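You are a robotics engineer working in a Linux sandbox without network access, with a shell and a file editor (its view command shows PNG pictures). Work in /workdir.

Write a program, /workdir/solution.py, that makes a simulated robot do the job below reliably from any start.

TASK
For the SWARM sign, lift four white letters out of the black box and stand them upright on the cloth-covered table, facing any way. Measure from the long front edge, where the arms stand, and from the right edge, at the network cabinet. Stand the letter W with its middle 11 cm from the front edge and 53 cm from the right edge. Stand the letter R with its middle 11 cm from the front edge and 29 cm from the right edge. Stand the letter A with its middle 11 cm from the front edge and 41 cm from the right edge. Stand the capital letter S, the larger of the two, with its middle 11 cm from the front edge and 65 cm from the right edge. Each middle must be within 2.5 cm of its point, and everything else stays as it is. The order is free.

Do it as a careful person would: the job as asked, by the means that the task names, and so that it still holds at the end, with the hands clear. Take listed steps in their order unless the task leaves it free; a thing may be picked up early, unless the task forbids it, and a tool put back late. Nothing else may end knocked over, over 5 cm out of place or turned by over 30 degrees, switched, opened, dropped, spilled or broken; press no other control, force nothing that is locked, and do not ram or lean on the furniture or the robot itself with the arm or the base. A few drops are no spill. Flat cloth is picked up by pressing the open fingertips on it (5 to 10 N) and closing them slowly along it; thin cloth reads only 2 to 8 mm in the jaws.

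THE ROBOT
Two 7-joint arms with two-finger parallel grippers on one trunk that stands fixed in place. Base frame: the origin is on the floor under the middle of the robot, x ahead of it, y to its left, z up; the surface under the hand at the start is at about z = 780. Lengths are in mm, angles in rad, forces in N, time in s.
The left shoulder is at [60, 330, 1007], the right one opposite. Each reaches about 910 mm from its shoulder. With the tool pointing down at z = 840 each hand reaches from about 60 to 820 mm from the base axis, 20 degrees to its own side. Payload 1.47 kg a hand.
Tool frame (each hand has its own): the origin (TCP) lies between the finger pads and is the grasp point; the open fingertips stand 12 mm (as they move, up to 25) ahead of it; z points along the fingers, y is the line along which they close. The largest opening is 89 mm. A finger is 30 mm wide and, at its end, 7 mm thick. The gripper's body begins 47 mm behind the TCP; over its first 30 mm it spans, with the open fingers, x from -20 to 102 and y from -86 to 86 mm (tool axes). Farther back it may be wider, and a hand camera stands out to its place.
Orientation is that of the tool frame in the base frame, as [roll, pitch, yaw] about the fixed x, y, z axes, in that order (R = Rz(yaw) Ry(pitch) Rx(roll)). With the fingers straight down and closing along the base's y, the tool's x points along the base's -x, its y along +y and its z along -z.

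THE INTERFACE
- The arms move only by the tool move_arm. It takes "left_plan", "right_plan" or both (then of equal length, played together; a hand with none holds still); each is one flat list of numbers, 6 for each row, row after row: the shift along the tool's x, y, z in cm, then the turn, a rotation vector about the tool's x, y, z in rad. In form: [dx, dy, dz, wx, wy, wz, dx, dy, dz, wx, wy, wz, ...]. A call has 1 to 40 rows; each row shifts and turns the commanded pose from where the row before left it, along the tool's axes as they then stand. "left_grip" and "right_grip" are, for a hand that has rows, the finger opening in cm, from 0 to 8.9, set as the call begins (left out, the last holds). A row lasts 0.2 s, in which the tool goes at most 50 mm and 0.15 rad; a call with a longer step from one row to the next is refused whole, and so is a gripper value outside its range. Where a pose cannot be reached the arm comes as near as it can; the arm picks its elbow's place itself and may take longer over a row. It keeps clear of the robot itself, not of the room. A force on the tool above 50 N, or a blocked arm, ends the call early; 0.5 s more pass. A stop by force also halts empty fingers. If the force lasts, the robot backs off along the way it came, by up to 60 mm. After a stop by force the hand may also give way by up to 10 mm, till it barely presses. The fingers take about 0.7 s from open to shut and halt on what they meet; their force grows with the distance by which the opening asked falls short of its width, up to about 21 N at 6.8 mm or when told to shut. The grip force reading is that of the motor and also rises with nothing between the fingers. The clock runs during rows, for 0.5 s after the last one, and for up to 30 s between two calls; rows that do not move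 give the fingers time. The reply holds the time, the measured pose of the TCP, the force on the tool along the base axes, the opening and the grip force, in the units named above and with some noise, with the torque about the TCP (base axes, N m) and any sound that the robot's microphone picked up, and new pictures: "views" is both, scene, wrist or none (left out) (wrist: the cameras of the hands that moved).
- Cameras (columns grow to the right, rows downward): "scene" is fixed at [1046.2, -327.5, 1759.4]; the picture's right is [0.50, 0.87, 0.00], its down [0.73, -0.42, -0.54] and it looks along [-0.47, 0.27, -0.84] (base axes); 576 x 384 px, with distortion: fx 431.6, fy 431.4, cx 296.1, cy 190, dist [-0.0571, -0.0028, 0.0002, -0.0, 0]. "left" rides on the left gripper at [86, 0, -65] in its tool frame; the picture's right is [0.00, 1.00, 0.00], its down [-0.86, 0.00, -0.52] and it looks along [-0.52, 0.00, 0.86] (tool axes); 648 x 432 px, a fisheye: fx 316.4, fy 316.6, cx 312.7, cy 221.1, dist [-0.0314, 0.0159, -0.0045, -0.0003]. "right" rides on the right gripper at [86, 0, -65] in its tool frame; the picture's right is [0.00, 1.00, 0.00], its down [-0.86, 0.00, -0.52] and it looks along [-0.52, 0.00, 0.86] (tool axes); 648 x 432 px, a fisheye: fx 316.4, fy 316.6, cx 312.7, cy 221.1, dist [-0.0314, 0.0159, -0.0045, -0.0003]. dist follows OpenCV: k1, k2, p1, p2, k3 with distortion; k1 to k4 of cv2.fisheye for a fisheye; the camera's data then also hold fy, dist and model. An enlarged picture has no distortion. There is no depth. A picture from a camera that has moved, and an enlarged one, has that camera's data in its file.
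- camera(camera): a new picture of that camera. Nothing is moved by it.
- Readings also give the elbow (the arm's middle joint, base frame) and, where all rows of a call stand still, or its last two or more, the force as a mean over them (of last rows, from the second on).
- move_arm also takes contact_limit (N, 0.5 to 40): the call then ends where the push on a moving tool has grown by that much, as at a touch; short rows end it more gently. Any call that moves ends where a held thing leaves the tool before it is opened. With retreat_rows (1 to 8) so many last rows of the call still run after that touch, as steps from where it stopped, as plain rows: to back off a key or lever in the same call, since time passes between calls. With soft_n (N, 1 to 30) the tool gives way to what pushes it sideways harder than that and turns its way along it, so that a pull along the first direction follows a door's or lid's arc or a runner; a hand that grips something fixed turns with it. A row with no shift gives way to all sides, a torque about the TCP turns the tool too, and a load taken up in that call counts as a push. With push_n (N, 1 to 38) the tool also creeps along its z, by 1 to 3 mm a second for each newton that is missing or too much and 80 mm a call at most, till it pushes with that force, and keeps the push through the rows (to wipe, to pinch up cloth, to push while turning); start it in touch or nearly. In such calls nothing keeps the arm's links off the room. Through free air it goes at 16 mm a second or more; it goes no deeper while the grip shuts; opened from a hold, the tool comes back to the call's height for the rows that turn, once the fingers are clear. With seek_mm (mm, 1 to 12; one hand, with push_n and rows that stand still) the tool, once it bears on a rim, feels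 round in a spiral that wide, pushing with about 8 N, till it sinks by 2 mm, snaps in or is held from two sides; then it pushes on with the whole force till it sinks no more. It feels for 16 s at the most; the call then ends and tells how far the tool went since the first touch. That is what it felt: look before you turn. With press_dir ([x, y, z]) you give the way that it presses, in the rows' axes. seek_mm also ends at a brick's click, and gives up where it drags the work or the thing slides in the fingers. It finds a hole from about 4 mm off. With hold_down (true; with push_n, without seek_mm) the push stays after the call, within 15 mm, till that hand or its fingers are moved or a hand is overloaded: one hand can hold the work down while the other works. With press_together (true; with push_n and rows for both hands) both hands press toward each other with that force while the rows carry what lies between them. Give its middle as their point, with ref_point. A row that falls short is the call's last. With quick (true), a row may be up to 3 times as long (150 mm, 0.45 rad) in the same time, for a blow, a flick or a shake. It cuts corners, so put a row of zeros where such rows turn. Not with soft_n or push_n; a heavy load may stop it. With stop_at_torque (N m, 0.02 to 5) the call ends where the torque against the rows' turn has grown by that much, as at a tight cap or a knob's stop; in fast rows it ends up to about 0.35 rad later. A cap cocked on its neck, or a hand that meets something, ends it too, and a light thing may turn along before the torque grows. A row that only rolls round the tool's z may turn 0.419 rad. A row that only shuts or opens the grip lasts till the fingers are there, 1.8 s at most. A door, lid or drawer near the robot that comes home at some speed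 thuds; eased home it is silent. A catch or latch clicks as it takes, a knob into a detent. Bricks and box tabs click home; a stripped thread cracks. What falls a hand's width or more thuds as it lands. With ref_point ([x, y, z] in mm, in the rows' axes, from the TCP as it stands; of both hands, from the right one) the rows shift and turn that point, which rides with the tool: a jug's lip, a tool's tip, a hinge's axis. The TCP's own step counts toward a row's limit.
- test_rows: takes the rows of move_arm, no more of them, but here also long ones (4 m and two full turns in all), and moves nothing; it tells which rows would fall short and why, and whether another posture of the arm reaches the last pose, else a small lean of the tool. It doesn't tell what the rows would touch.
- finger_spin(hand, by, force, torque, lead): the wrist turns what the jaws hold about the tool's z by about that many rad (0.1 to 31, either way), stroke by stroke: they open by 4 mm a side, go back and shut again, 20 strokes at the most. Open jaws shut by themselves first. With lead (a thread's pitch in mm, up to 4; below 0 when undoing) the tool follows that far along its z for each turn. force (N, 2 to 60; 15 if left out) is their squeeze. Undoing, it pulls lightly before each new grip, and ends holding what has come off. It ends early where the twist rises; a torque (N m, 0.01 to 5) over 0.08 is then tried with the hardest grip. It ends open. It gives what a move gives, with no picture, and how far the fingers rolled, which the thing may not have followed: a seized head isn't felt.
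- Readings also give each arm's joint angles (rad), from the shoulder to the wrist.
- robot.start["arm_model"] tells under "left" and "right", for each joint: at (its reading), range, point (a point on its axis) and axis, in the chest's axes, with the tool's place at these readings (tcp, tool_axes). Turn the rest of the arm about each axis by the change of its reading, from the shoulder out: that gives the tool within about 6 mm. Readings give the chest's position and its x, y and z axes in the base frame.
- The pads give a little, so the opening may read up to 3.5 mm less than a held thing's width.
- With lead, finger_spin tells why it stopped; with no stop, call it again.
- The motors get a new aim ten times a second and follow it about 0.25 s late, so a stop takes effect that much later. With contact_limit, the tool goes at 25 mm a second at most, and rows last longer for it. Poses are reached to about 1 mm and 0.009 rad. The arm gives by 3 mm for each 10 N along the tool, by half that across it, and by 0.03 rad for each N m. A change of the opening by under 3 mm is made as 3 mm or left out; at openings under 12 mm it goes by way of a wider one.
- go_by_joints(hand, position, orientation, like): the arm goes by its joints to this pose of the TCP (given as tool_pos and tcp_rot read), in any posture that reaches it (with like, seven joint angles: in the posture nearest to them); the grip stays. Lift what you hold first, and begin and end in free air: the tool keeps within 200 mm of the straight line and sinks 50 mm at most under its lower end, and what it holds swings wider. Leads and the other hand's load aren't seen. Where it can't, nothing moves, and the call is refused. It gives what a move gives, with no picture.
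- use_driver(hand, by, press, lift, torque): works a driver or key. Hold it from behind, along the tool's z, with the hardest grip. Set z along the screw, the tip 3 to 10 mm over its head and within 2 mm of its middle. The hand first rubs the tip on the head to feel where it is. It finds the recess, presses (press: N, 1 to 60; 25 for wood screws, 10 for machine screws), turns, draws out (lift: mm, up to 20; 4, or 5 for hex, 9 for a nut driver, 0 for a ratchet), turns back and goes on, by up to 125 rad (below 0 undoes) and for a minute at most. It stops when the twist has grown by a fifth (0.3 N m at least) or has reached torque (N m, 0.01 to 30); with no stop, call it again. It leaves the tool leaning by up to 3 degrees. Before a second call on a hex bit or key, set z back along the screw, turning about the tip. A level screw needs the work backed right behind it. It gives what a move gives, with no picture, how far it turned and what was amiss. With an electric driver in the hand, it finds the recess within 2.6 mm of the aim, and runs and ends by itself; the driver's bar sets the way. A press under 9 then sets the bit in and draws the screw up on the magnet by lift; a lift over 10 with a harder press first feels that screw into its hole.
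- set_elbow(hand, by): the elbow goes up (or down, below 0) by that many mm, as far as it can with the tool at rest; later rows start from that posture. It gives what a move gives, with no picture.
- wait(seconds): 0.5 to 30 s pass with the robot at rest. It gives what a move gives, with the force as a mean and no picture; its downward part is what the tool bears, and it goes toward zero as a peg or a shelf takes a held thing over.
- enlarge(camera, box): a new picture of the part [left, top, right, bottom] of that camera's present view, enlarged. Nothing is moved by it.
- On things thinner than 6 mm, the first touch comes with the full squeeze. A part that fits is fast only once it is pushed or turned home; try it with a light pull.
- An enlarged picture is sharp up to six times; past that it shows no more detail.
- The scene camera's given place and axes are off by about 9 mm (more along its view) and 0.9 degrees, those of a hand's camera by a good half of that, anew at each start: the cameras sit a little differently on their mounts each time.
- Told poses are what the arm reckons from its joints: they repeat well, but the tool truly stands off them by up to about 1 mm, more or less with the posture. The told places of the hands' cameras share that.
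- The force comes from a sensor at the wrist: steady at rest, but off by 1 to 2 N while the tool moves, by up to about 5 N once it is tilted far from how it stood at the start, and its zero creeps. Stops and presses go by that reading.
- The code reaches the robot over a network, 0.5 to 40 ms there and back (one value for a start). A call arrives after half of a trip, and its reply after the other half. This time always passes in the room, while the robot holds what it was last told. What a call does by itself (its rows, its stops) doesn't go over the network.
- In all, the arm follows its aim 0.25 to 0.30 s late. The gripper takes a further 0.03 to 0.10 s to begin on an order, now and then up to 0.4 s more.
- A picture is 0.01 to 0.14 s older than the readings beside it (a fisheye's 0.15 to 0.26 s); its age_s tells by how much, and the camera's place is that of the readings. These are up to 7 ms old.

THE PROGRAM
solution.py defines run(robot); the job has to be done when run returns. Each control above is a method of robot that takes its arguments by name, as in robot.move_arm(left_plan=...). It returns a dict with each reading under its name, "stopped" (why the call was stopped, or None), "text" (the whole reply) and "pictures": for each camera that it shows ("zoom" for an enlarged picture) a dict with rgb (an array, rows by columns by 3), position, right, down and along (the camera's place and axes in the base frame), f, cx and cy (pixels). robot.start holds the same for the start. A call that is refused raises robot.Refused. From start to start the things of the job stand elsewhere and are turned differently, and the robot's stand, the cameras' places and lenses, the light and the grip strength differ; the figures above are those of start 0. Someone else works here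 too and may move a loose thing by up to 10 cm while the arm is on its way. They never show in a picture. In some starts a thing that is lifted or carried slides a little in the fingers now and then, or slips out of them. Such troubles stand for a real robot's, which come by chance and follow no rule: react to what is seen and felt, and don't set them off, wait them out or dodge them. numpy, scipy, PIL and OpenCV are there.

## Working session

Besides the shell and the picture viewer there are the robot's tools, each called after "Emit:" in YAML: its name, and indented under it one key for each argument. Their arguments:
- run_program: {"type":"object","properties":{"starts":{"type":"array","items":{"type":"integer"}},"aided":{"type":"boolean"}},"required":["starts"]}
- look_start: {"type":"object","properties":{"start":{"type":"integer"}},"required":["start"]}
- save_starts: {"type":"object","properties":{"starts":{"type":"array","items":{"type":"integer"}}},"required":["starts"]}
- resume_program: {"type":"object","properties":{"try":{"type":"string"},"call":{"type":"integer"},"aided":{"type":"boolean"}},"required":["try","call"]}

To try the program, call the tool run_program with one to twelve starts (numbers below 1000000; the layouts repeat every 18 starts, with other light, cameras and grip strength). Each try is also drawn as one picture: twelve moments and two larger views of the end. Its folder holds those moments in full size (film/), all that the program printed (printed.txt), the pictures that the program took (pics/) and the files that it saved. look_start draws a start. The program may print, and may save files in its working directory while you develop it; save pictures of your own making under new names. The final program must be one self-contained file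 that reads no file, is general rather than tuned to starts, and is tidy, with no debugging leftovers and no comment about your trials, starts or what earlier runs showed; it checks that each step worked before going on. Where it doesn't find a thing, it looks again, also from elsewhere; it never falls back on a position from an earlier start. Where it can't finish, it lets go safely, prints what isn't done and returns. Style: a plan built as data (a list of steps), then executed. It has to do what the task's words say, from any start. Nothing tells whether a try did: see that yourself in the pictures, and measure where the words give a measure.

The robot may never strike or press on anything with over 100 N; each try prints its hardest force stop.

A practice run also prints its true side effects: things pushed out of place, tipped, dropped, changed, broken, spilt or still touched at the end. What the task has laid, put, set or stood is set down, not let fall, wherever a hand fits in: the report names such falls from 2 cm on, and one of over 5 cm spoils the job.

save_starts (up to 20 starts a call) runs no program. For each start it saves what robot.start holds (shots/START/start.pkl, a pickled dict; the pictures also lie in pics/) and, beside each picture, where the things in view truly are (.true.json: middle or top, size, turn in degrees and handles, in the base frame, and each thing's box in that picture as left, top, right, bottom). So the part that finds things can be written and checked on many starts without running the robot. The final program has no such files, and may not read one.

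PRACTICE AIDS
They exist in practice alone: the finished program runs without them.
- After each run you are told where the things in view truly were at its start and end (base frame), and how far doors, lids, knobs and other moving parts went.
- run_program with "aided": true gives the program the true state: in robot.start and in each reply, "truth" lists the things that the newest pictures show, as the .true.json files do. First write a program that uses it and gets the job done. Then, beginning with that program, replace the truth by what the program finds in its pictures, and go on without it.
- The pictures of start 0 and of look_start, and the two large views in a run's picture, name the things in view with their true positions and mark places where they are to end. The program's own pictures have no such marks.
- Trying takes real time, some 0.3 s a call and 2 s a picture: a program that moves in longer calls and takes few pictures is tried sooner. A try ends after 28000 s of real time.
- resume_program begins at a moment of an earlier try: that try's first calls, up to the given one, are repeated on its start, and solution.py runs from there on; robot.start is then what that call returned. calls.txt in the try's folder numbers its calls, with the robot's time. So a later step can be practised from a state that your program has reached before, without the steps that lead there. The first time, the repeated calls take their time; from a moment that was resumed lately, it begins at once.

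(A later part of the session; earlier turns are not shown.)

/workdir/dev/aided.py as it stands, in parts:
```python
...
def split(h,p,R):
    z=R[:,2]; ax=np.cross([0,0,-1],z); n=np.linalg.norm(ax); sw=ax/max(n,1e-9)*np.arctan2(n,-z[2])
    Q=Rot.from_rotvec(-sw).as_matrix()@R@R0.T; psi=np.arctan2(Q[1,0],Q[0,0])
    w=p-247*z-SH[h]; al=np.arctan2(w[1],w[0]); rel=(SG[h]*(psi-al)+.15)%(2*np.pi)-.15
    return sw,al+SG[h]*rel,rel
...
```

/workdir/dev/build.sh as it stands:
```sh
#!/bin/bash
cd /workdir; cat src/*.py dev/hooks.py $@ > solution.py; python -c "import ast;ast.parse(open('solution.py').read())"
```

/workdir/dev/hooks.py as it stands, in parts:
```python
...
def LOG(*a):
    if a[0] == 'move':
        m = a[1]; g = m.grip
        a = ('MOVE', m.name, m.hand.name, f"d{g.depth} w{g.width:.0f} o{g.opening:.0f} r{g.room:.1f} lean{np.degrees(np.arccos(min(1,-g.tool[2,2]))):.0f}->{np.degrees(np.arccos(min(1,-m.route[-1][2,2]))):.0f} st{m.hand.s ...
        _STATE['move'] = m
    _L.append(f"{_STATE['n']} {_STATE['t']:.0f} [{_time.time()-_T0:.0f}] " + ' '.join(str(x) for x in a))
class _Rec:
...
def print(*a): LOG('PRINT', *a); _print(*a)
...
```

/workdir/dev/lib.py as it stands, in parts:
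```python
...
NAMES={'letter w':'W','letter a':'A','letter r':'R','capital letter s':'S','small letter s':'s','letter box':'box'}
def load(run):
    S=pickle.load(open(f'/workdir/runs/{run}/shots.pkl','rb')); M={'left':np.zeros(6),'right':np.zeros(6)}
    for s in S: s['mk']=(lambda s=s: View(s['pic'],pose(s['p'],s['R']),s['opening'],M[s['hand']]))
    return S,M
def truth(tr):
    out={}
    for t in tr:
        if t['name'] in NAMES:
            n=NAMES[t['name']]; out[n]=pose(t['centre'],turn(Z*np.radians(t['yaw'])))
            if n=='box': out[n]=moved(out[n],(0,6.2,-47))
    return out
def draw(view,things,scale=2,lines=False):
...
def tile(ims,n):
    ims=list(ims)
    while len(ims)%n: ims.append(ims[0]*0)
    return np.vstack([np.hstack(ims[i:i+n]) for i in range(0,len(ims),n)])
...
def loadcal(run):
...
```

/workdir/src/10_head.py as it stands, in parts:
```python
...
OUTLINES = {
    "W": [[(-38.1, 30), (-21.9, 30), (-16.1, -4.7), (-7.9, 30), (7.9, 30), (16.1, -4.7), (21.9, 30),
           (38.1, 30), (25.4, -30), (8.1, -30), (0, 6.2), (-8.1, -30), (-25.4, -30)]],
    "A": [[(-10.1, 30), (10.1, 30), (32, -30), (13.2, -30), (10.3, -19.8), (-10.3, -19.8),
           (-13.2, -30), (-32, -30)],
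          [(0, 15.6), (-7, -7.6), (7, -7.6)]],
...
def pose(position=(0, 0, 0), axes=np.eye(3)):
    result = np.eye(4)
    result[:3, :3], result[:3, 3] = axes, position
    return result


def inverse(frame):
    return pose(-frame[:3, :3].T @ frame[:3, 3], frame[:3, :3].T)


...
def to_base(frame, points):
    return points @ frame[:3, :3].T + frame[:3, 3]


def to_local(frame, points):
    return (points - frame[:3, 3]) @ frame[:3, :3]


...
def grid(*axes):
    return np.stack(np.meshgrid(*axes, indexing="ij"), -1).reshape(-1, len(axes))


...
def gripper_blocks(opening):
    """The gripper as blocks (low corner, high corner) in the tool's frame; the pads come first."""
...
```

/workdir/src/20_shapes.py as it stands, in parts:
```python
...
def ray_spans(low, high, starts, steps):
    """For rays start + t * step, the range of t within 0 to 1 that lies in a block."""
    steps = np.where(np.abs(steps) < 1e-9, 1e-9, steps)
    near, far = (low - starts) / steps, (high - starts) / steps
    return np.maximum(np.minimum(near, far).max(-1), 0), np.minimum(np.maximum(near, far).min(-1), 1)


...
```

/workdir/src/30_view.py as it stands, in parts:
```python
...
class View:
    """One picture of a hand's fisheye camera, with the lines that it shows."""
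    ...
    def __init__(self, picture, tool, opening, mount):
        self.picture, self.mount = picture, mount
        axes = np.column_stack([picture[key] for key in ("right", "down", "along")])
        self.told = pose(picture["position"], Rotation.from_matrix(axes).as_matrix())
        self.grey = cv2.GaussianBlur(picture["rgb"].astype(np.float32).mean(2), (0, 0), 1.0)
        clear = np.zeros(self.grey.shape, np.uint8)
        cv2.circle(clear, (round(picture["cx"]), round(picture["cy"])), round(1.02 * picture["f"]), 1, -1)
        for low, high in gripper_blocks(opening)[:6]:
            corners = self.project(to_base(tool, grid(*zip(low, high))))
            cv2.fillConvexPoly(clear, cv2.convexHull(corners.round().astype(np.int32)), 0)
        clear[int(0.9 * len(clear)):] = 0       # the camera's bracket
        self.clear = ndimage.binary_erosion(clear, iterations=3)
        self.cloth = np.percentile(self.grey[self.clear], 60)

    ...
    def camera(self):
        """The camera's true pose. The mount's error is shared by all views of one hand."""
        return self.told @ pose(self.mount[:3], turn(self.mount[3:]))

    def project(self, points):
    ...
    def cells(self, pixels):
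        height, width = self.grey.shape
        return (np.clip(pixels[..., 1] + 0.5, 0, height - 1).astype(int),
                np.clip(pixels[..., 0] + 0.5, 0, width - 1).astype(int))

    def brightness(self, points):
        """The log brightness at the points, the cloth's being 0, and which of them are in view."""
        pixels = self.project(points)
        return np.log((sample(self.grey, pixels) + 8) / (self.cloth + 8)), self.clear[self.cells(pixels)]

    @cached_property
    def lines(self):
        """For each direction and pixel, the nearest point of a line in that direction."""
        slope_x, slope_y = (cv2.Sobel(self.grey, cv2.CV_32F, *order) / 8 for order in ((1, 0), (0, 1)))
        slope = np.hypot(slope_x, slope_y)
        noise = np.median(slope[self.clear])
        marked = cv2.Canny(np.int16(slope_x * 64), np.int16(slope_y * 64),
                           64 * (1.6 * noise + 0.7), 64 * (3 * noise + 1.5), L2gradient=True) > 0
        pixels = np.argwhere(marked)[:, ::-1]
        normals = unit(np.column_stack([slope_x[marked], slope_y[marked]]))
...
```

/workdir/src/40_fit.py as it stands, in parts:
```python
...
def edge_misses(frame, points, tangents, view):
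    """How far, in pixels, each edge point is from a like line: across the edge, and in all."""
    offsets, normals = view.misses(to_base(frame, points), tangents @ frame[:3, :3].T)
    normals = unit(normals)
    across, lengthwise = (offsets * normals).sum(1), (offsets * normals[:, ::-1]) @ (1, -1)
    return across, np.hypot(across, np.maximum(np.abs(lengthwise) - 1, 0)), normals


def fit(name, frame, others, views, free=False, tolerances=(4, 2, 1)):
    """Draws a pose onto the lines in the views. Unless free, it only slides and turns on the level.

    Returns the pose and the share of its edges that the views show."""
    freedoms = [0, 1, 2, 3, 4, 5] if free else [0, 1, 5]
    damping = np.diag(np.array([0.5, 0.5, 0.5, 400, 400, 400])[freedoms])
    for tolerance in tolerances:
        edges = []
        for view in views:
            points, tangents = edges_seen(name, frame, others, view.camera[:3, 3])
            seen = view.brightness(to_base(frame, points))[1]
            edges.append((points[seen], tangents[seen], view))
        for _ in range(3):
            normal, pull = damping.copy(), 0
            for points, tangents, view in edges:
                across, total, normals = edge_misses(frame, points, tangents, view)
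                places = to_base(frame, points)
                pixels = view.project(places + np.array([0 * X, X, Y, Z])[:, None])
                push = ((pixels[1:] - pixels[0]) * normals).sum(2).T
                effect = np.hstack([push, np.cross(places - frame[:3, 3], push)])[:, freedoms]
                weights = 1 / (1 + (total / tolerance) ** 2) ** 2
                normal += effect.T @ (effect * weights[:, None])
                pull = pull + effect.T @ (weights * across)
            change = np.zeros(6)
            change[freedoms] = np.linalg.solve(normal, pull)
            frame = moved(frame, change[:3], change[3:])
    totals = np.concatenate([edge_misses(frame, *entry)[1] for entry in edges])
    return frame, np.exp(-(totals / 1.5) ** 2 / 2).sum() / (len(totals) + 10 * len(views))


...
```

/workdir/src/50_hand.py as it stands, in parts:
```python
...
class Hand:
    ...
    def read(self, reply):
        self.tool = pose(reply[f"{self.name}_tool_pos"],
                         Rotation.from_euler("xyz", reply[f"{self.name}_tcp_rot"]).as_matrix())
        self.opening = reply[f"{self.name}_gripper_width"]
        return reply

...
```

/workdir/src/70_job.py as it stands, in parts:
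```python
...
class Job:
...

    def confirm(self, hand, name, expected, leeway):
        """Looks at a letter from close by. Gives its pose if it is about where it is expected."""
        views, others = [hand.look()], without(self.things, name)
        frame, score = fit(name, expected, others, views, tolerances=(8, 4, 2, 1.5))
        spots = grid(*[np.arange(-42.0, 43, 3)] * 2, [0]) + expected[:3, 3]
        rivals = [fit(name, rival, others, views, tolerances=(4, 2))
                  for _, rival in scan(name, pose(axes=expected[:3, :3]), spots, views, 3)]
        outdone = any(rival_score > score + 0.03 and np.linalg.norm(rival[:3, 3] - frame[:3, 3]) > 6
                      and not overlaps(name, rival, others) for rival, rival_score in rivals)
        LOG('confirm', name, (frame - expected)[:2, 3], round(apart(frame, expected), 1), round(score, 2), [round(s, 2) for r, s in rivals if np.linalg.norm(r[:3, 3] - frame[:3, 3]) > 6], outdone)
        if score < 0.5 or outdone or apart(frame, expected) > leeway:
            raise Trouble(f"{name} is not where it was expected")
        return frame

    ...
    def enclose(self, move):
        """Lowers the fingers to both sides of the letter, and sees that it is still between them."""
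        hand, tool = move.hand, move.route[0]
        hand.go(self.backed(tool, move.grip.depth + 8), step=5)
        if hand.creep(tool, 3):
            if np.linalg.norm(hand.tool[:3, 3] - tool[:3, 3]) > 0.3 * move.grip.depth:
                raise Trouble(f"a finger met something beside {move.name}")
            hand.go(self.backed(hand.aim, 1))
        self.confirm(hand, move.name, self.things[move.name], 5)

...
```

```bash
cd /workdir/runs; grep -v '   \. ' 009_start3/log.txt | cut -c1-230; echo; grep -v '   \. ' 009_start16/log.txt | cut -c1-230
```

```text
23 50 [45] feel 0.31122565877012676
33 66 [89] stock [687.  136.  873.5] [{}, {'W': np.float64(0.8), 'A': np.float64(0.79), 'S': np.float64(0.77), 'R': np.float64(0.73), 's': np.float64(0.67)}, {'W': np.float64(0.8), 'A': np.float64(0.79), 'S': np.float64(0.77), 'R'
33 66 [89]    at box[689.4 144.6 780. ] W[-0.3  0.7  0. ] A[-0.1  0.4  0. ] S[-0.3  0.3  0. ] R[-0.   0.2  0. ] s[-0.6  0.3 -0.4]
33 66 [93] MOVE W left d34 w40 o54 r7.0 lean0->0 st613 [693.7  87.7 871.9] -> [472.  11. 810.] up [0. 0. 1.]
37 104 [116] confirm W [-0.7 -0. ] 0.7 0.8 [np.float64(0.51)] False
41 110 [122] confirm W [-0.7 -0.4] 0.8 0.73 [np.float64(0.18)] False
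51 130 [151] confirm W [0.4 2.1] 2.3 0.78 [np.float64(0.51)] False
51 130 [163] MOVE A left d11.5 w40 o44 r2.0 lean0->0 st567 [660.9 152.4 894.4] -> [661.  138.4 852. ] up [-0. -0.  1.]
56 150 [176] confirm A [-0.5 -0.8] 1.0 0.66 [np.float64(0.42)] False
60 154 [181] confirm A [0.4 0.3] 0.7 0.66 [np.float64(0.18)] False
69 165 [193] confirm A [0.5 0.1] 0.6 0.79 [np.float64(0.23)] False
69 165 [197] MOVE A left d34 w40 o54 r5.1 lean0->0 st566 [661.5 138.6 871.9] -> [ 472. -109.  810.] up [0. 0. 1.]
74 174 [205] confirm A [ 0.1 -0.1] 0.3 0.68 [np.float64(0.24)] False
78 180 [211] confirm A [ 0.2 -0.4] 0.5 0.55 [np.float64(0.21)] False
88 198 [232] confirm A [0.3 0.4] 0.5 0.81 [np.float64(0.16)] False
88 198 [241] MOVE S left d6.5 w40 o44 r2.0 lean0->0 st594 [701.7 207.2 899.4] -> [711.7 206.8 852. ] up [ 0. -0.  1.]
93 215 [253] confirm S [ 0.5 -0.6] 0.8 0.55 [np.float64(0.18), np.float64(0.41), np.float64(0.22)] False
97 219 [258] confirm S [0.5 0.7] 1.4 0.5 [np.float64(0.19), np.float64(0.2), np.float64(0.21)] False
106 230 [273] confirm S [ 0.4 -0.1] 0.5 0.6 [np.float64(0.29), np.float64(0.25)] False
106 230 [277] MOVE S left d34 w40 o49 r3.7 lean0->0 st598 [712.1 206.6 871.9] -> [472. 131. 810.] up [0. 0. 1.]
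111 240 [286] confirm S [-0.  -0.1] 0.2 0.54 [np.float64(0.2), np.float64(0.2), np.float64(0.2)] False
115 246 [292] confirm S [0. 0.] 0.0 0.0 [np.float64(0.15), np.float64(0.24), np.float64(0.12)] False
115 246 [292] PRINT Looking again: S is not where it was expected.
126 268 [313] stock [689.4 144.6 862. ] [{'R': np.float64(0.75), 's': np.float64(0.73)}, {'S': np.float64(0.75), 'R': np.float64(0.75), 's': np.float64(0.73)}]
126 268 [313]    at box[689.5 144.5 780. ] W[0.4 1.1 0. ] A[0.3 0.4 0. ] S[-0.6  0.1  0. ] R[-0.1  0.6  0. ] s[-0.8  0.6 -0.4]
126 268 [315] MOVE S left d34 w40 o49 r3.5 lean0->0 st598 [711.4 207.  871.9] -> [472. 131. 810.] up [0. 0. 1.]
130 281 [325] confirm S [-0.7  0.7] 1.1 0.76 [np.float64(0.22)] False
134 287 [330] confirm S [ 0.7 -0.5] 1.6 0.61 [np.float64(0.16), np.float64(0.16)] False
144 304 [354] confirm S [-1.3 -0.2] 1.3 0.75 [] False
144 304 [358] MOVE R left d6.5 w40 o54 r3.0 lean0->0 st542 [648.8 214.1 899.4] -> [675.8 199.8 852. ] up [0. 0. 1.]
149 318 [368] confirm R [0.2 0.1] 0.3 0.75 [np.float64(0.22), np.float64(0.14), np.float64(0.18)] False
153 322 [372] confirm R [ 0.1 -0.1] 0.1 0.71 [np.float64(0.14), np.float64(0.13)] False
162 332 [384] confirm R [0.3 0.1] 0.6 0.67 [np.float64(0.39), np.float64(0.62)] False
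162 332 [385] MOVE R left d34 w40 o54 r7.0 lean0->0 st564 [676.  203.4 871.9] -> [ 472. -229.  810.] up [0. 0. 1.]
167 339 [390] confirm R [ 0.2 -0.1] 0.3 0.68 [np.float64(0.37), np.float64(0.27), np.float64(0.62)] False
171 345 [395] confirm R [ 0.2 -0.7] 1.0 0.37 [np.float64(0.33), np.float64(0.31), np.float64(0.2)] False
171 345 [395] PRINT Looking again: R is not where it was expected.
182 365 [414] stock [689.5 144.5 862. ] [{'s': np.float64(0.72)}, {'R': np.float64(0.75), 's': np.float64(0.72)}]
182 365 [414]    at box[689.4 144.5 780. ] W[0.4 1.1 0. ] A[0.3 0.4 0. ] S[-1.3  0.8  0. ] R[-0.3  0.1  0. ] s[-0.9  0.7 -0.4]
182 365 [415] MOVE R left d34 w40 o54 r7.0 lean0->0 st564 [675.7 203.6 871.9] -> [ 472. -229.  810.] up [0. 0. 1.]
186 376 [423] confirm R [-0.9  0.4] 1.0 0.83 [np.float64(0.12), np.float64(0.26)] False
190 382 [428] confirm R [-0.   0.5] 0.6 0.76 [np.float64(0.16), np.float64(0.2)] False
200 401 [451] confirm R [-1.  -0.3] 1.0 0.82 [np.float64(0.32), np.float64(0.19)] False
210 419 [468] stock [ 472. -169.  820.] [{'R': np.float64(0.84), 'A': np.float64(0.82)}]
210 419 [468]    at box[689.4 144.5 780. ] W[0.4 1.1 0. ] S[-1.3  0.8  0. ] s[-0.9  0.7 -0.4] R[0.2 0.1 0. ] A[ 0.2 -0.3  0. ]
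220 442 [488] stock [472.  71. 820.] [{'W': np.float64(0.8), 'S': np.float64(0.77)}]
220 442 [488]    at box[689.4 144.5 780. ] s[-0.9  0.7 -0.4] R[0.2 0.1 0. ] A[ 0.2 -0.3  0. ] W[-0.2  1.5  0. ] S[-0.2  0.6  0. ]
228 461 [505] stock [689.4 144.5 862. ] [{'s': np.float64(0.73)}]
228 461 [505]    at box[689.4 144.5 780. ] R[0.2 0.1 0. ] A[ 0.2 -0.3  0. ] W[-0.2  1.5  0. ] S[-0.2  0.6  0. ] s[-0.9  0.6 -0.4]
229 469 [510] PRINT All four letters stand on their places.
229 469 [510] table [ 362. -519.  780.] [array([-0.7, -5.4, -0.2,  0.3, -0.5,  0.3]), array([ 1.8,  1.3, -3.4,  0.1, -0.3, -0.1])]

23 50 [44] feel 0.21122565877010402
33 66 [66] stock [687.  -52.  873.5] [{}, {'W': np.float64(0.82), 'A': np.float64(0.82), 'S': np.float64(0.81), 'R': np.float64(0.76), 's': np.float64(0.75)}]
33 66 [66]    at box[687.7 -49.7 780. ] W[-0.2  0.7  0. ] A[-0.1  0.4  0. ] S[-0.1  0.   0. ] R[0.2 0.3 0. ] s[-0.4  0.2 -0.4]
33 66 [71] MOVE W right d34 w40 o54 r7.0 lean0->0 st605 [ 691.8 -106.3  871.9] -> [422.  13. 810.] up [0. 0. 1.]
37 87 [84] confirm W [ 0.4 -0.3] 0.5 0.69 [np.float64(0.18)] False
41 93 [90] confirm W [-0.5  0.4] 0.7 0.53 [np.float64(0.22)] False
51 109 [112] confirm W [0.6 0. ] 0.6 0.79 [np.float64(0.53)] False
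51 109 [122] MOVE A right d11.5 w40 o44 r2.0 lean0->0 st604 [658.9 -41.6 894.4] -> [659.1 -55.6 852. ] up [ 0. -0.  1.]
56 127 [136] confirm A [-0.1 -0.3] 0.3 0.7 [np.float64(0.24)] False
60 131 [141] confirm A [ 0.1 -0.1] 0.3 0.54 [np.float64(0.37), np.float64(0.27), np.float64(0.3)] False
69 142 [155] confirm A [0.3 0.1] 0.5 0.77 [np.float64(0.39)] False
69 142 [159] MOVE A right d34 w40 o54 r5.3 lean7->7 st563 [656.5 -55.6 872.7] -> [ 422. -107.  810.] up [0. 0. 1.]
74 152 [169] confirm A [-0.4  0.1] 0.5 0.82 [np.float64(0.15)] False
78 158 [174] confirm A [ 0.9 -0.6] 1.3 0.62 [np.float64(0.3)] False
88 175 [192] confirm A [0.1 1.2] 1.2 0.75 [np.float64(0.13)] False
88 175 [198] MOVE R right d6.5 w40 o44 r2.0 lean0->0 st623 [647.2  19.7 899.4] -> [671.7 -95.4 852. ] up [ 0. -0.  1.]
93 190 [209] confirm R [-0.9  0.3] 1.0 0.64 [np.float64(0.32), np.float64(0.24)] False
97 194 [214] confirm R [0.1 0. ] 0.2 0.53 [np.float64(0.1), np.float64(0.2)] False
107 209 [236] confirm R [-1.8 -0.3] 2.2 0.69 [np.float64(0.27), np.float64(0.18)] False
107 209 [238] MOVE R right d34 w40 o54 r6.2 lean0->0 st589 [669.9 -92.2 871.9] -> [ 422. -227.  810.] up [0. 0. 1.]
112 221 [248] confirm R [ 0.9 -0.6] 1.2 0.81 [np.float64(0.33), np.float64(0.14)] False
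116 227 [253] confirm R [-0.3 -0.4] 0.9 0.69 [np.float64(0.28), np.float64(0.08)] False
120 235 [263] PRINT Looking again: the right hand did not get there: stopped in row 11 (right hand): the held thing left the tool; the commanded pose is now the measured one.
130 250 [283] stock [ 451.4 -207.7  820. ] [{'A': np.float64(0.85)}, {'A': np.float64(0.85), 'R': np.float64(0.8)}]
130 250 [283]    at box[687.7 -49.7 780. ] W[0.6 1.  0. ] S[-0.1  0.   0. ] s[-0.4  0.2 -0.4] A[ 0.1 -0.2  0. ] R[-0.7  0.4  0. ]
138 270 [304] stock [687.7 -49.7 862. ] [{'S': np.float64(0.78), 's': np.float64(0.77)}]
138 270 [304]    at box[687.6 -49.6 780. ] W[0.6 1.  0. ] A[ 0.1 -0.2  0. ] R[-0.7  0.4  0. ] S[-0.3  0.1  0. ] s[-0.6  0.2 -0.4]
138 270 [305] MOVE R right d34 w40 o54 r7.0 lean0->0 st378 [ 493.3 -216.1  829.9] -> [ 422. -227.  810.] up [0. 0. 1.]
142 282 [314] confirm R [ 0.4 -0.1] 0.6 0.72 [np.float64(0.34), np.float64(0.4)] False
146 287 [320] confirm R [ 0.  -0.6] 0.6 0.65 [np.float64(0.16), np.float64(0.11)] False
156 302 [339] confirm R [ 0.5 -1.8] 2.1 0.8 [np.float64(0.33)] False
156 302 [340] MOVE S left d34 w40 o54 r7.0 lean7->7 st635 [699.9  15.5 872.1] -> [422. 133. 810.] up [0. 0. 1.]
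162 316 [353] confirm S [ 0.6 -1.7] 2.1 0.5 [np.float64(0.28), np.float64(0.23), np.float64(0.22)] False
166 322 [358] confirm S [-0.1  0.5] 0.7 0.6 [np.float64(0.16), np.float64(0.14), np.float64(0.16)] False
176 336 [377] confirm S [-0.   0.9] 1.0 0.79 [np.float64(0.16)] False
187 357 [396] stock [ 422. -167.  820.] [{'A': np.float64(0.82), 'R': np.float64(0.82)}]
187 357 [396]    at box[687.6 -49.6 780. ] W[0.6 1.  0. ] S[-0.  -2.1  0. ] s[-0.6  0.2 -0.4] A[-0.1 -0.   0. ] R[-0.   1.2  0. ]
197 379 [414] stock [422.  73. 820.] [{'W': np.float64(0.81), 'S': np.float64(0.76)}]
197 379 [414]    at box[687.6 -49.6 780. ] s[-0.6  0.2 -0.4] A[-0.1 -0.   0. ] R[-0.   1.2  0. ] W[-0.4 -0.1  0. ] S[-0.8 -1.3  0. ]
206 400 [434] stock [687.6 -49.6 862. ] [{'s': np.float64(0.76)}]
206 400 [434]    at box[687.5 -49.5 780. ] A[-0.1 -0.   0. ] R[-0.   1.2  0. ] W[-0.4 -0.1  0. ] S[-0.8 -1.3  0. ] s[-0.7  0.2 -0.4]
207 409 [438] PRINT All four letters stand on their places.
207 409 [438] table [ 312. -517.  780.] [array([ 2.7, -0.1, -4. ,  0.2,  0.5, -0.4]), array([-3.1,  4.5,  6.3, -0.5,  0.1,  0.1])]
```

```bash
cd /workdir/dev; cat >> lib.py <<'E'
def LOG(*a): pass
def shots(run):
    S=pickle.load(open(f'/workdir/runs/{run}/shots.pkl','rb'))
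    for s in S:
        if 'pic' in s: s['mk']=(lambda s=s: View(s['pic'],s['tool'],s['opening'],s['mount']))
    return S
def shade(im,view,scale):
    m=cv2.resize(view.clear.astype(np.uint8),None,fx=scale,fy=scale,interpolation=cv2.INTER_NEAREST)==0
    im[m]=im[m]*.6+np.array([90,40,0]); return im
E
cat > v1.py <<'E'
from lib import *
ims=[]
for a in sys.argv[1:]:
    run,ns=a.split(':'); S={s['n']:s for s in shots(run) if 'pic' in s}
    for n in map(int,ns.split(',')):
        s=S[n]; v=s['mk'](); ims.append(shade(draw(v,s['things'],1.5),v,1.5))
cv2.imwrite('/tmp/a.png',tile(ims,2))
E
rm -f /tmp/a.png; python v1.py 009_start3:97,115,171,78 009_start16:162,41
```

```text
(no output)
```

View /tmp/a.png

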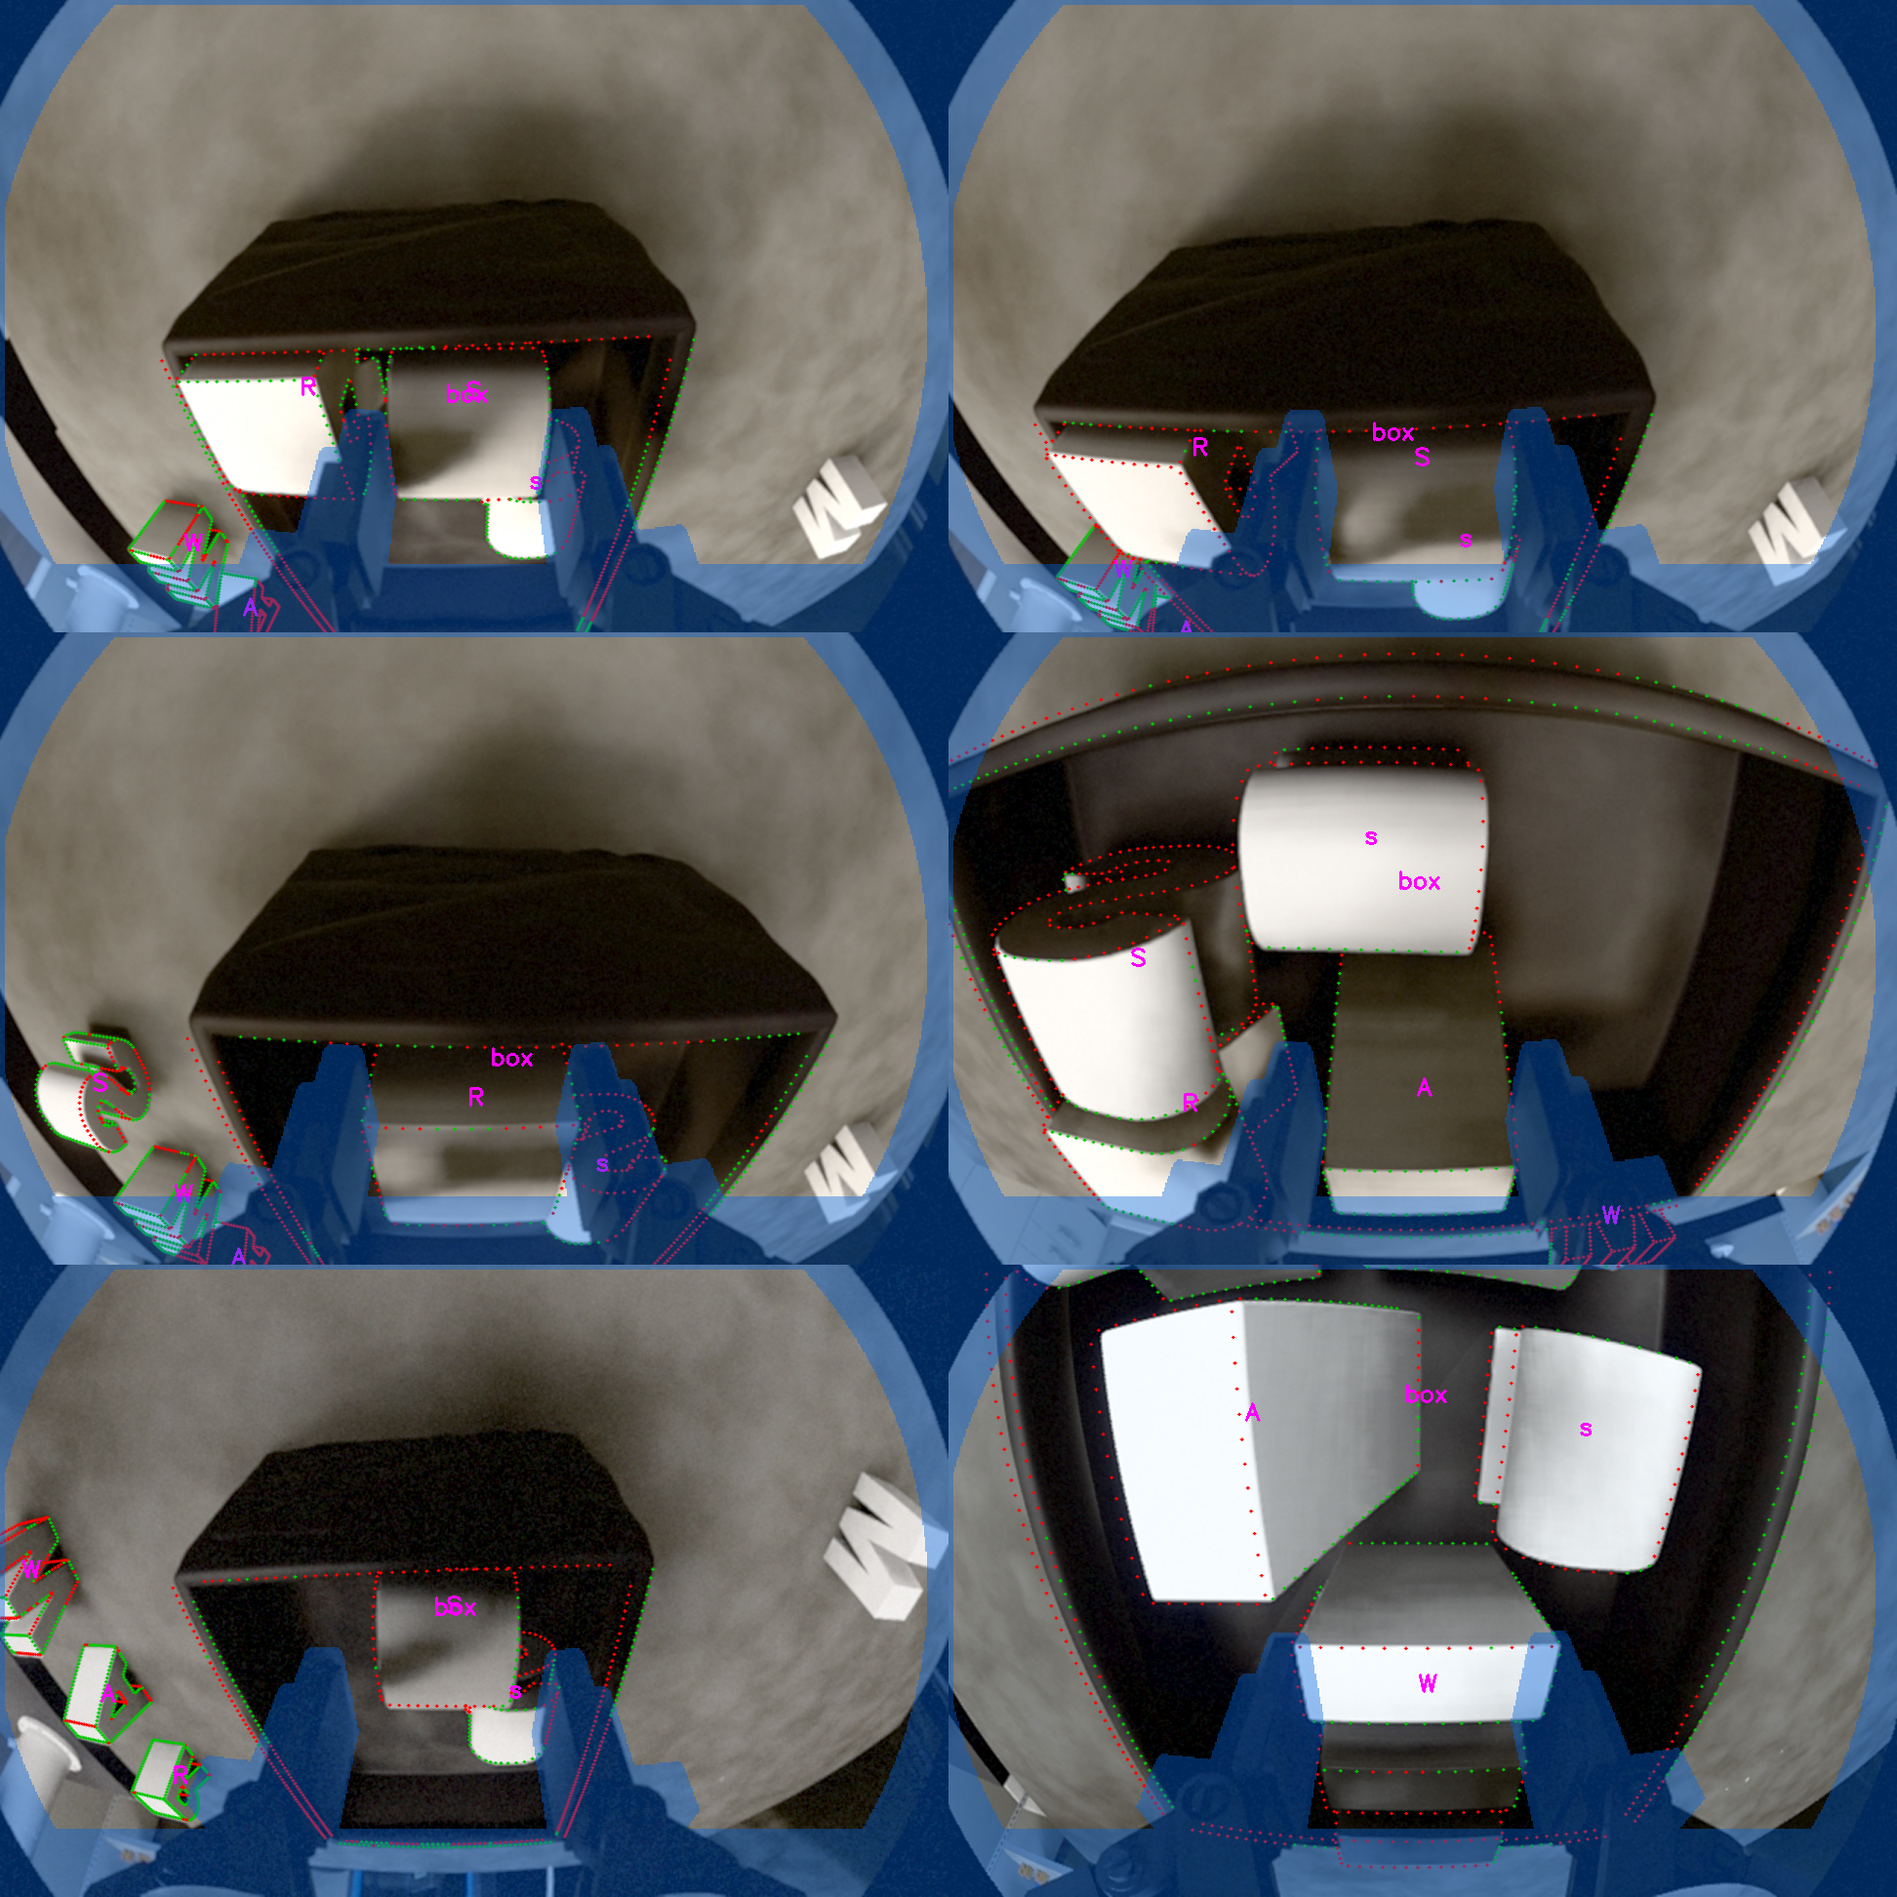

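```bash
cd /workdir; python - <<'E'
s=open('src/30_view.py').read()
s=s.replace("        clear[int(0.9 * len(clear)):] = 0       # the camera's bracket\n","")
s=s.replace("        self.picture, self.mount = picture, mount\n","        self.picture, self.tool, self.mount = picture, tool, mount\n        self.fingers = gripper_blocks(opening)[:6]\n")
s=s.replace('''        for low, high in gripper_blocks(opening)[:6]:
            corners''','''        self.lens = ndimage.binary_erosion(clear, iterations=3)
        for low, high in self.fingers:
            corners''')
s=s.replace('''    @cached_property
    def lines''','''    def shows(self, points):
        """Which points are in the picture and not behind a finger."""
        starts = to_local(self.tool, points)
        steps = to_local(self.tool, self.camera[:3, 3]) - starts
        blocked = [np.less(*ray_spans(low, high, starts, steps)) for low, high in self.fingers]
        return self.lens[self.cells(self.project(points))] & ~np.any(blocked, 0)

    @cached_property
    def lines''')
open('src/30_view.py','w').write(s)
s=open('src/40_fit.py').read()
s=s.replace("seen = view.brightness(to_base(frame, points))[1]","seen = view.shows(to_base(frame, points))")
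s=s.replace('''    """How far, in pixels, each edge point is from a like line: across the edge, and in all."""''','''    """How far, in pixels, each edge point is from a like line: across the edge, and in all.

    From close by, the latter is scaled down, for the shapes are not known that finely."""''')
s=s.replace('''    return across, np.hypot(across, np.maximum(np.abs(lengthwise) - 1, 0)), normals''','''    scale = min(1, np.linalg.norm(frame[:3, 3] - view.camera[:3, 3]) / 220)
    return across, scale * np.hypot(across, np.maximum(np.abs(lengthwise) - 1, 0)), normals''')
open('src/40_fit.py','w').write(s)
s=open('src/70_job.py').read()
s=s.replace("def confirm(self, hand, name, expected, leeway):","def confirm(self, hand, name, expected, leeway, least_score=0.45):")
s=s.replace("if score < 0.5 or outdone","if score < least_score or outdone")
s=s.replace("rival_score > score + 0.03 and","rival_score > max(score + 0.03, 0.4) and")
s=s.replace("self.confirm(hand, move.name, self.things[move.name], 5)","self.confirm(hand, move.name, self.things[move.name], 7, least_score=0)")
open('src/70_job.py','w').write(s)
s=open('dev/hooks.py').read()
s=s.replace("' '.join(str(x) for x in a))","' '.join(str(x) for x in a).replace('np.float64',''))")
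open('dev/hooks.py','w').write(s)
E
cd dev; cat > t9.py <<'E'
from lib import *
S,M=loadcal('007_start10')
print([(t['name'],t['size']) for t in S[8]['truth'] if 'letter' in t['name']])
ims=[]
for s in S:
    if 'zoom' not in s: continue
    n=NAMES[s['tag'][6:]]; z=s['zoom']; T=truth(s['truth']); v=s['mk']()
    f,sc=fit(n,T[n],{},[v],free=True); 
    # rectify the face that looks at the camera
    side=np.sign(to_local(f,v.camera[:3,3])[1])
    g=grid(np.arange(35,-35,-.125),np.arange(-42,42,.125)); P=to_base(f,np.c_[g[:,1],np.full(len(g),20*side),g[:,0]])
    zc=pose(z['position'],np.column_stack([z[k] for k in('right','down','along')])); zc=v.camera@inverse(v.told)@zc
    L=to_local(zc,P); u=np.c_[z['cx']+z['f']*L[:,0]/L[:,2],z['cy']+z['f']*L[:,1]/L[:,2]].astype(np.float32).reshape(560,672,2)
    im=cv2.remap(z['rgb'][:,:,::-1].copy(),u[...,0],u[...,1],cv2.INTER_CUBIC); im=cv2.normalize(im,None,0,255,cv2.NORM_MINMAX)
    for lp in OUTLINES[n]: cv2.polylines(im,[(np.c_[np.array(lp)[:,0]+42,35-np.array(lp)[:,1]]*8).astype(np.int32)],True,(0,0,255),1)
    for t in range(-40,41,10): cv2.line(im,((t+42)*8,0),((t+42)*8,15),(255,0,0)); cv2.line(im,(0,(35-t)*8),(15,(35-t)*8),(255,0,0))
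    print(n,sc,f[:3,3]-T[n][:3,3]); ims.append(im)
cv2.imwrite('/tmp/a.png',tile(ims,3))
E
rm -f /tmp/a.png; python t9.py
```

```text
[('letter w', [76.0, 40.0, 60.0]), ('letter r', [57.0, 40.0, 60.0]), ('letter a', [64.0, 40.0, 60.0]), ('capital letter s', [53.0, 40.0, 60.0]), ('small letter s', [38.0, 40.0, 43.0]), ('letter box', [221.0, 140.0, 94.0]), ('letter m', [63.0, 40.0, 60.0])]
W 0.8465594400155306 [ 2.36  1.03 -1.35]
A 0.828094342746131 [ 1.73  1.47 -0.8 ]
R 0.8558923964496205 [ 2.18  1.1  -1.2 ]
S 0.8258700777413345 [ 1.26  1.6  -0.76]
s 0.8454541063741716 [ 2.77  1.76 -1.57]
```

View /tmp/a.png

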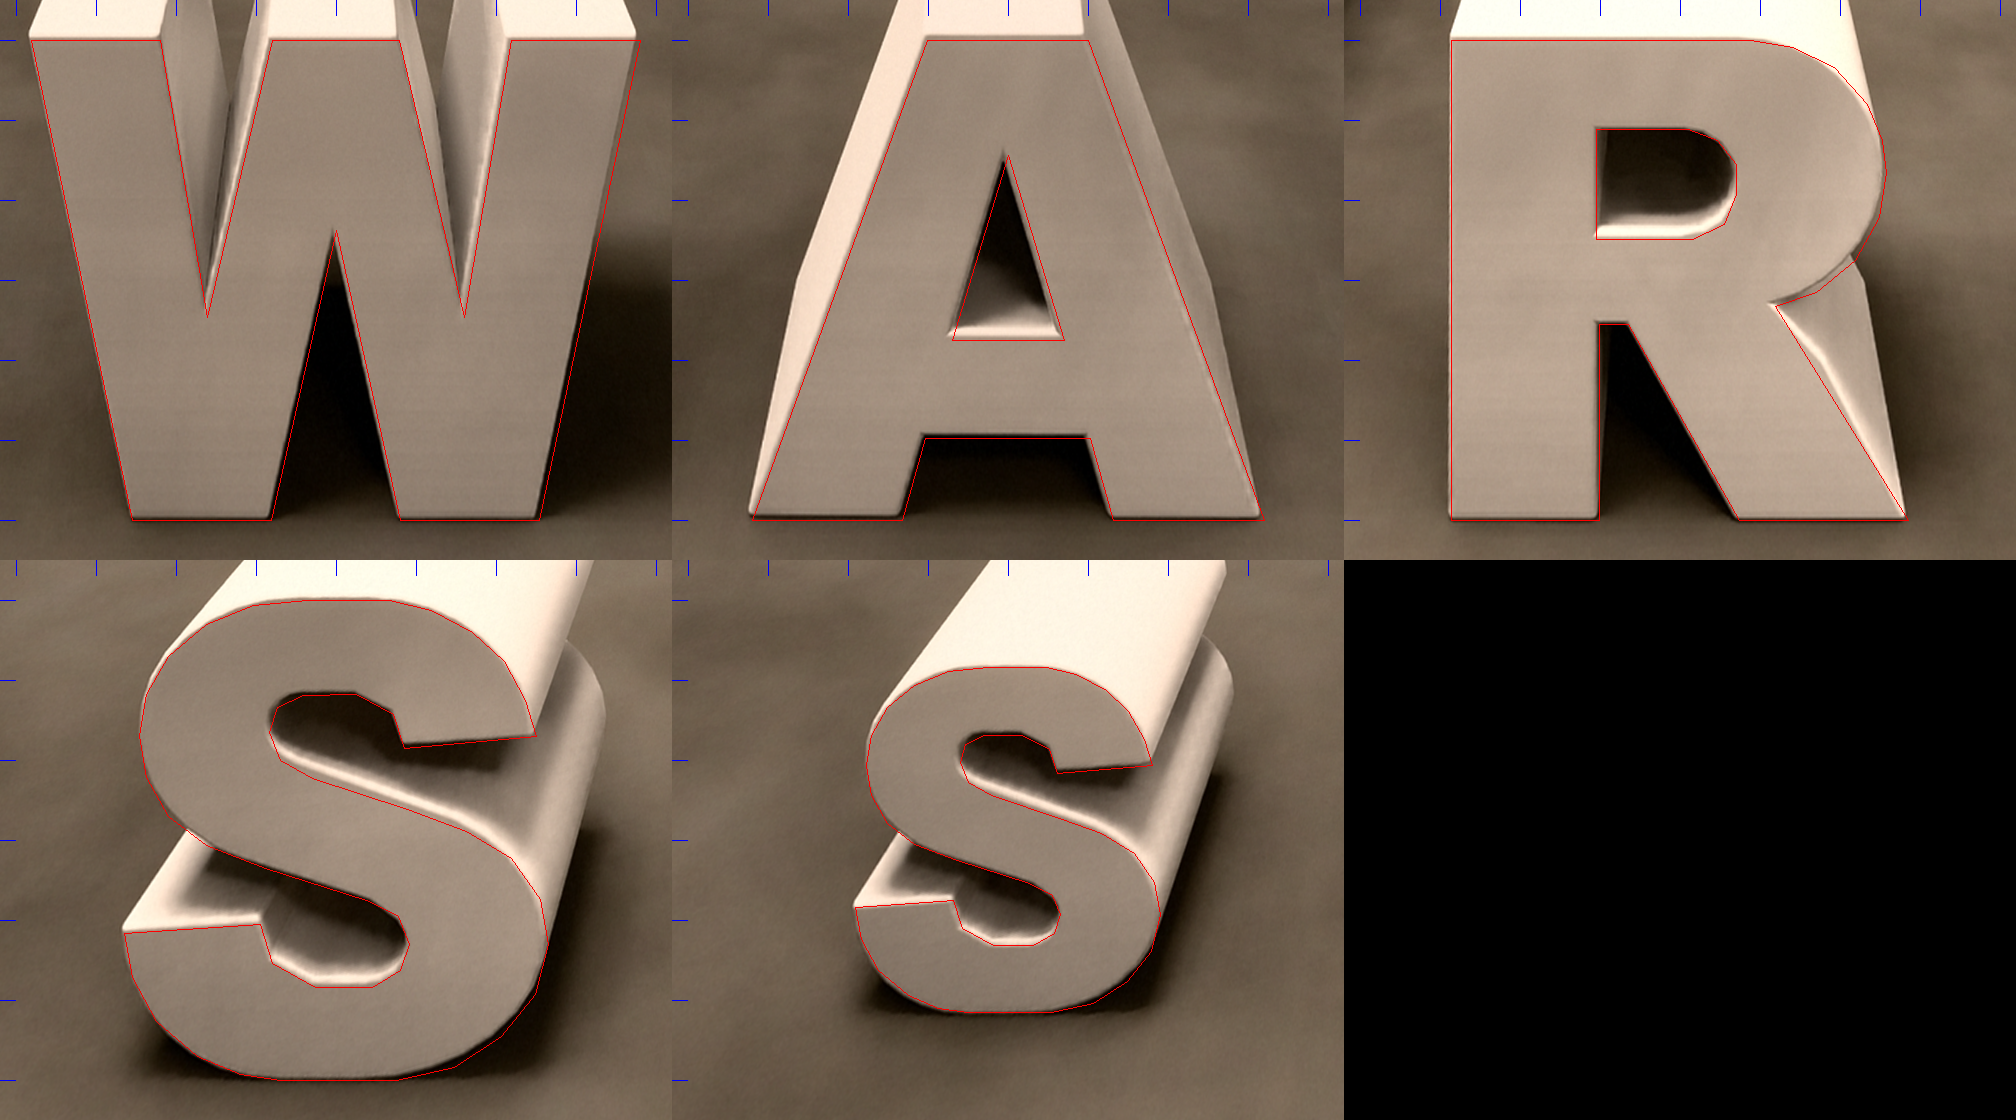

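```bash
cd /workdir; dev/build.sh; cat > dev/rep.sh <<'E'
#!/bin/bash
# short report of runs
for d in /workdir/runs/$1_*; do echo "== $(basename $d) $(grep feel $d/log.txt | cut -d' ' -f5 | cut -c1-5) $(tail -1 $d/log.txt | cut -c1-42) moves: $(grep MOVE $d/log.txt | awk '{printf "%s%s ",$5,$7}')"; grep -E "PRINT|refused|test|Error" $d/log.txt | grep -v "All four" | cut -c1-200; done
E
chmod +x dev/rep.sh
```

```text
(no output)
```

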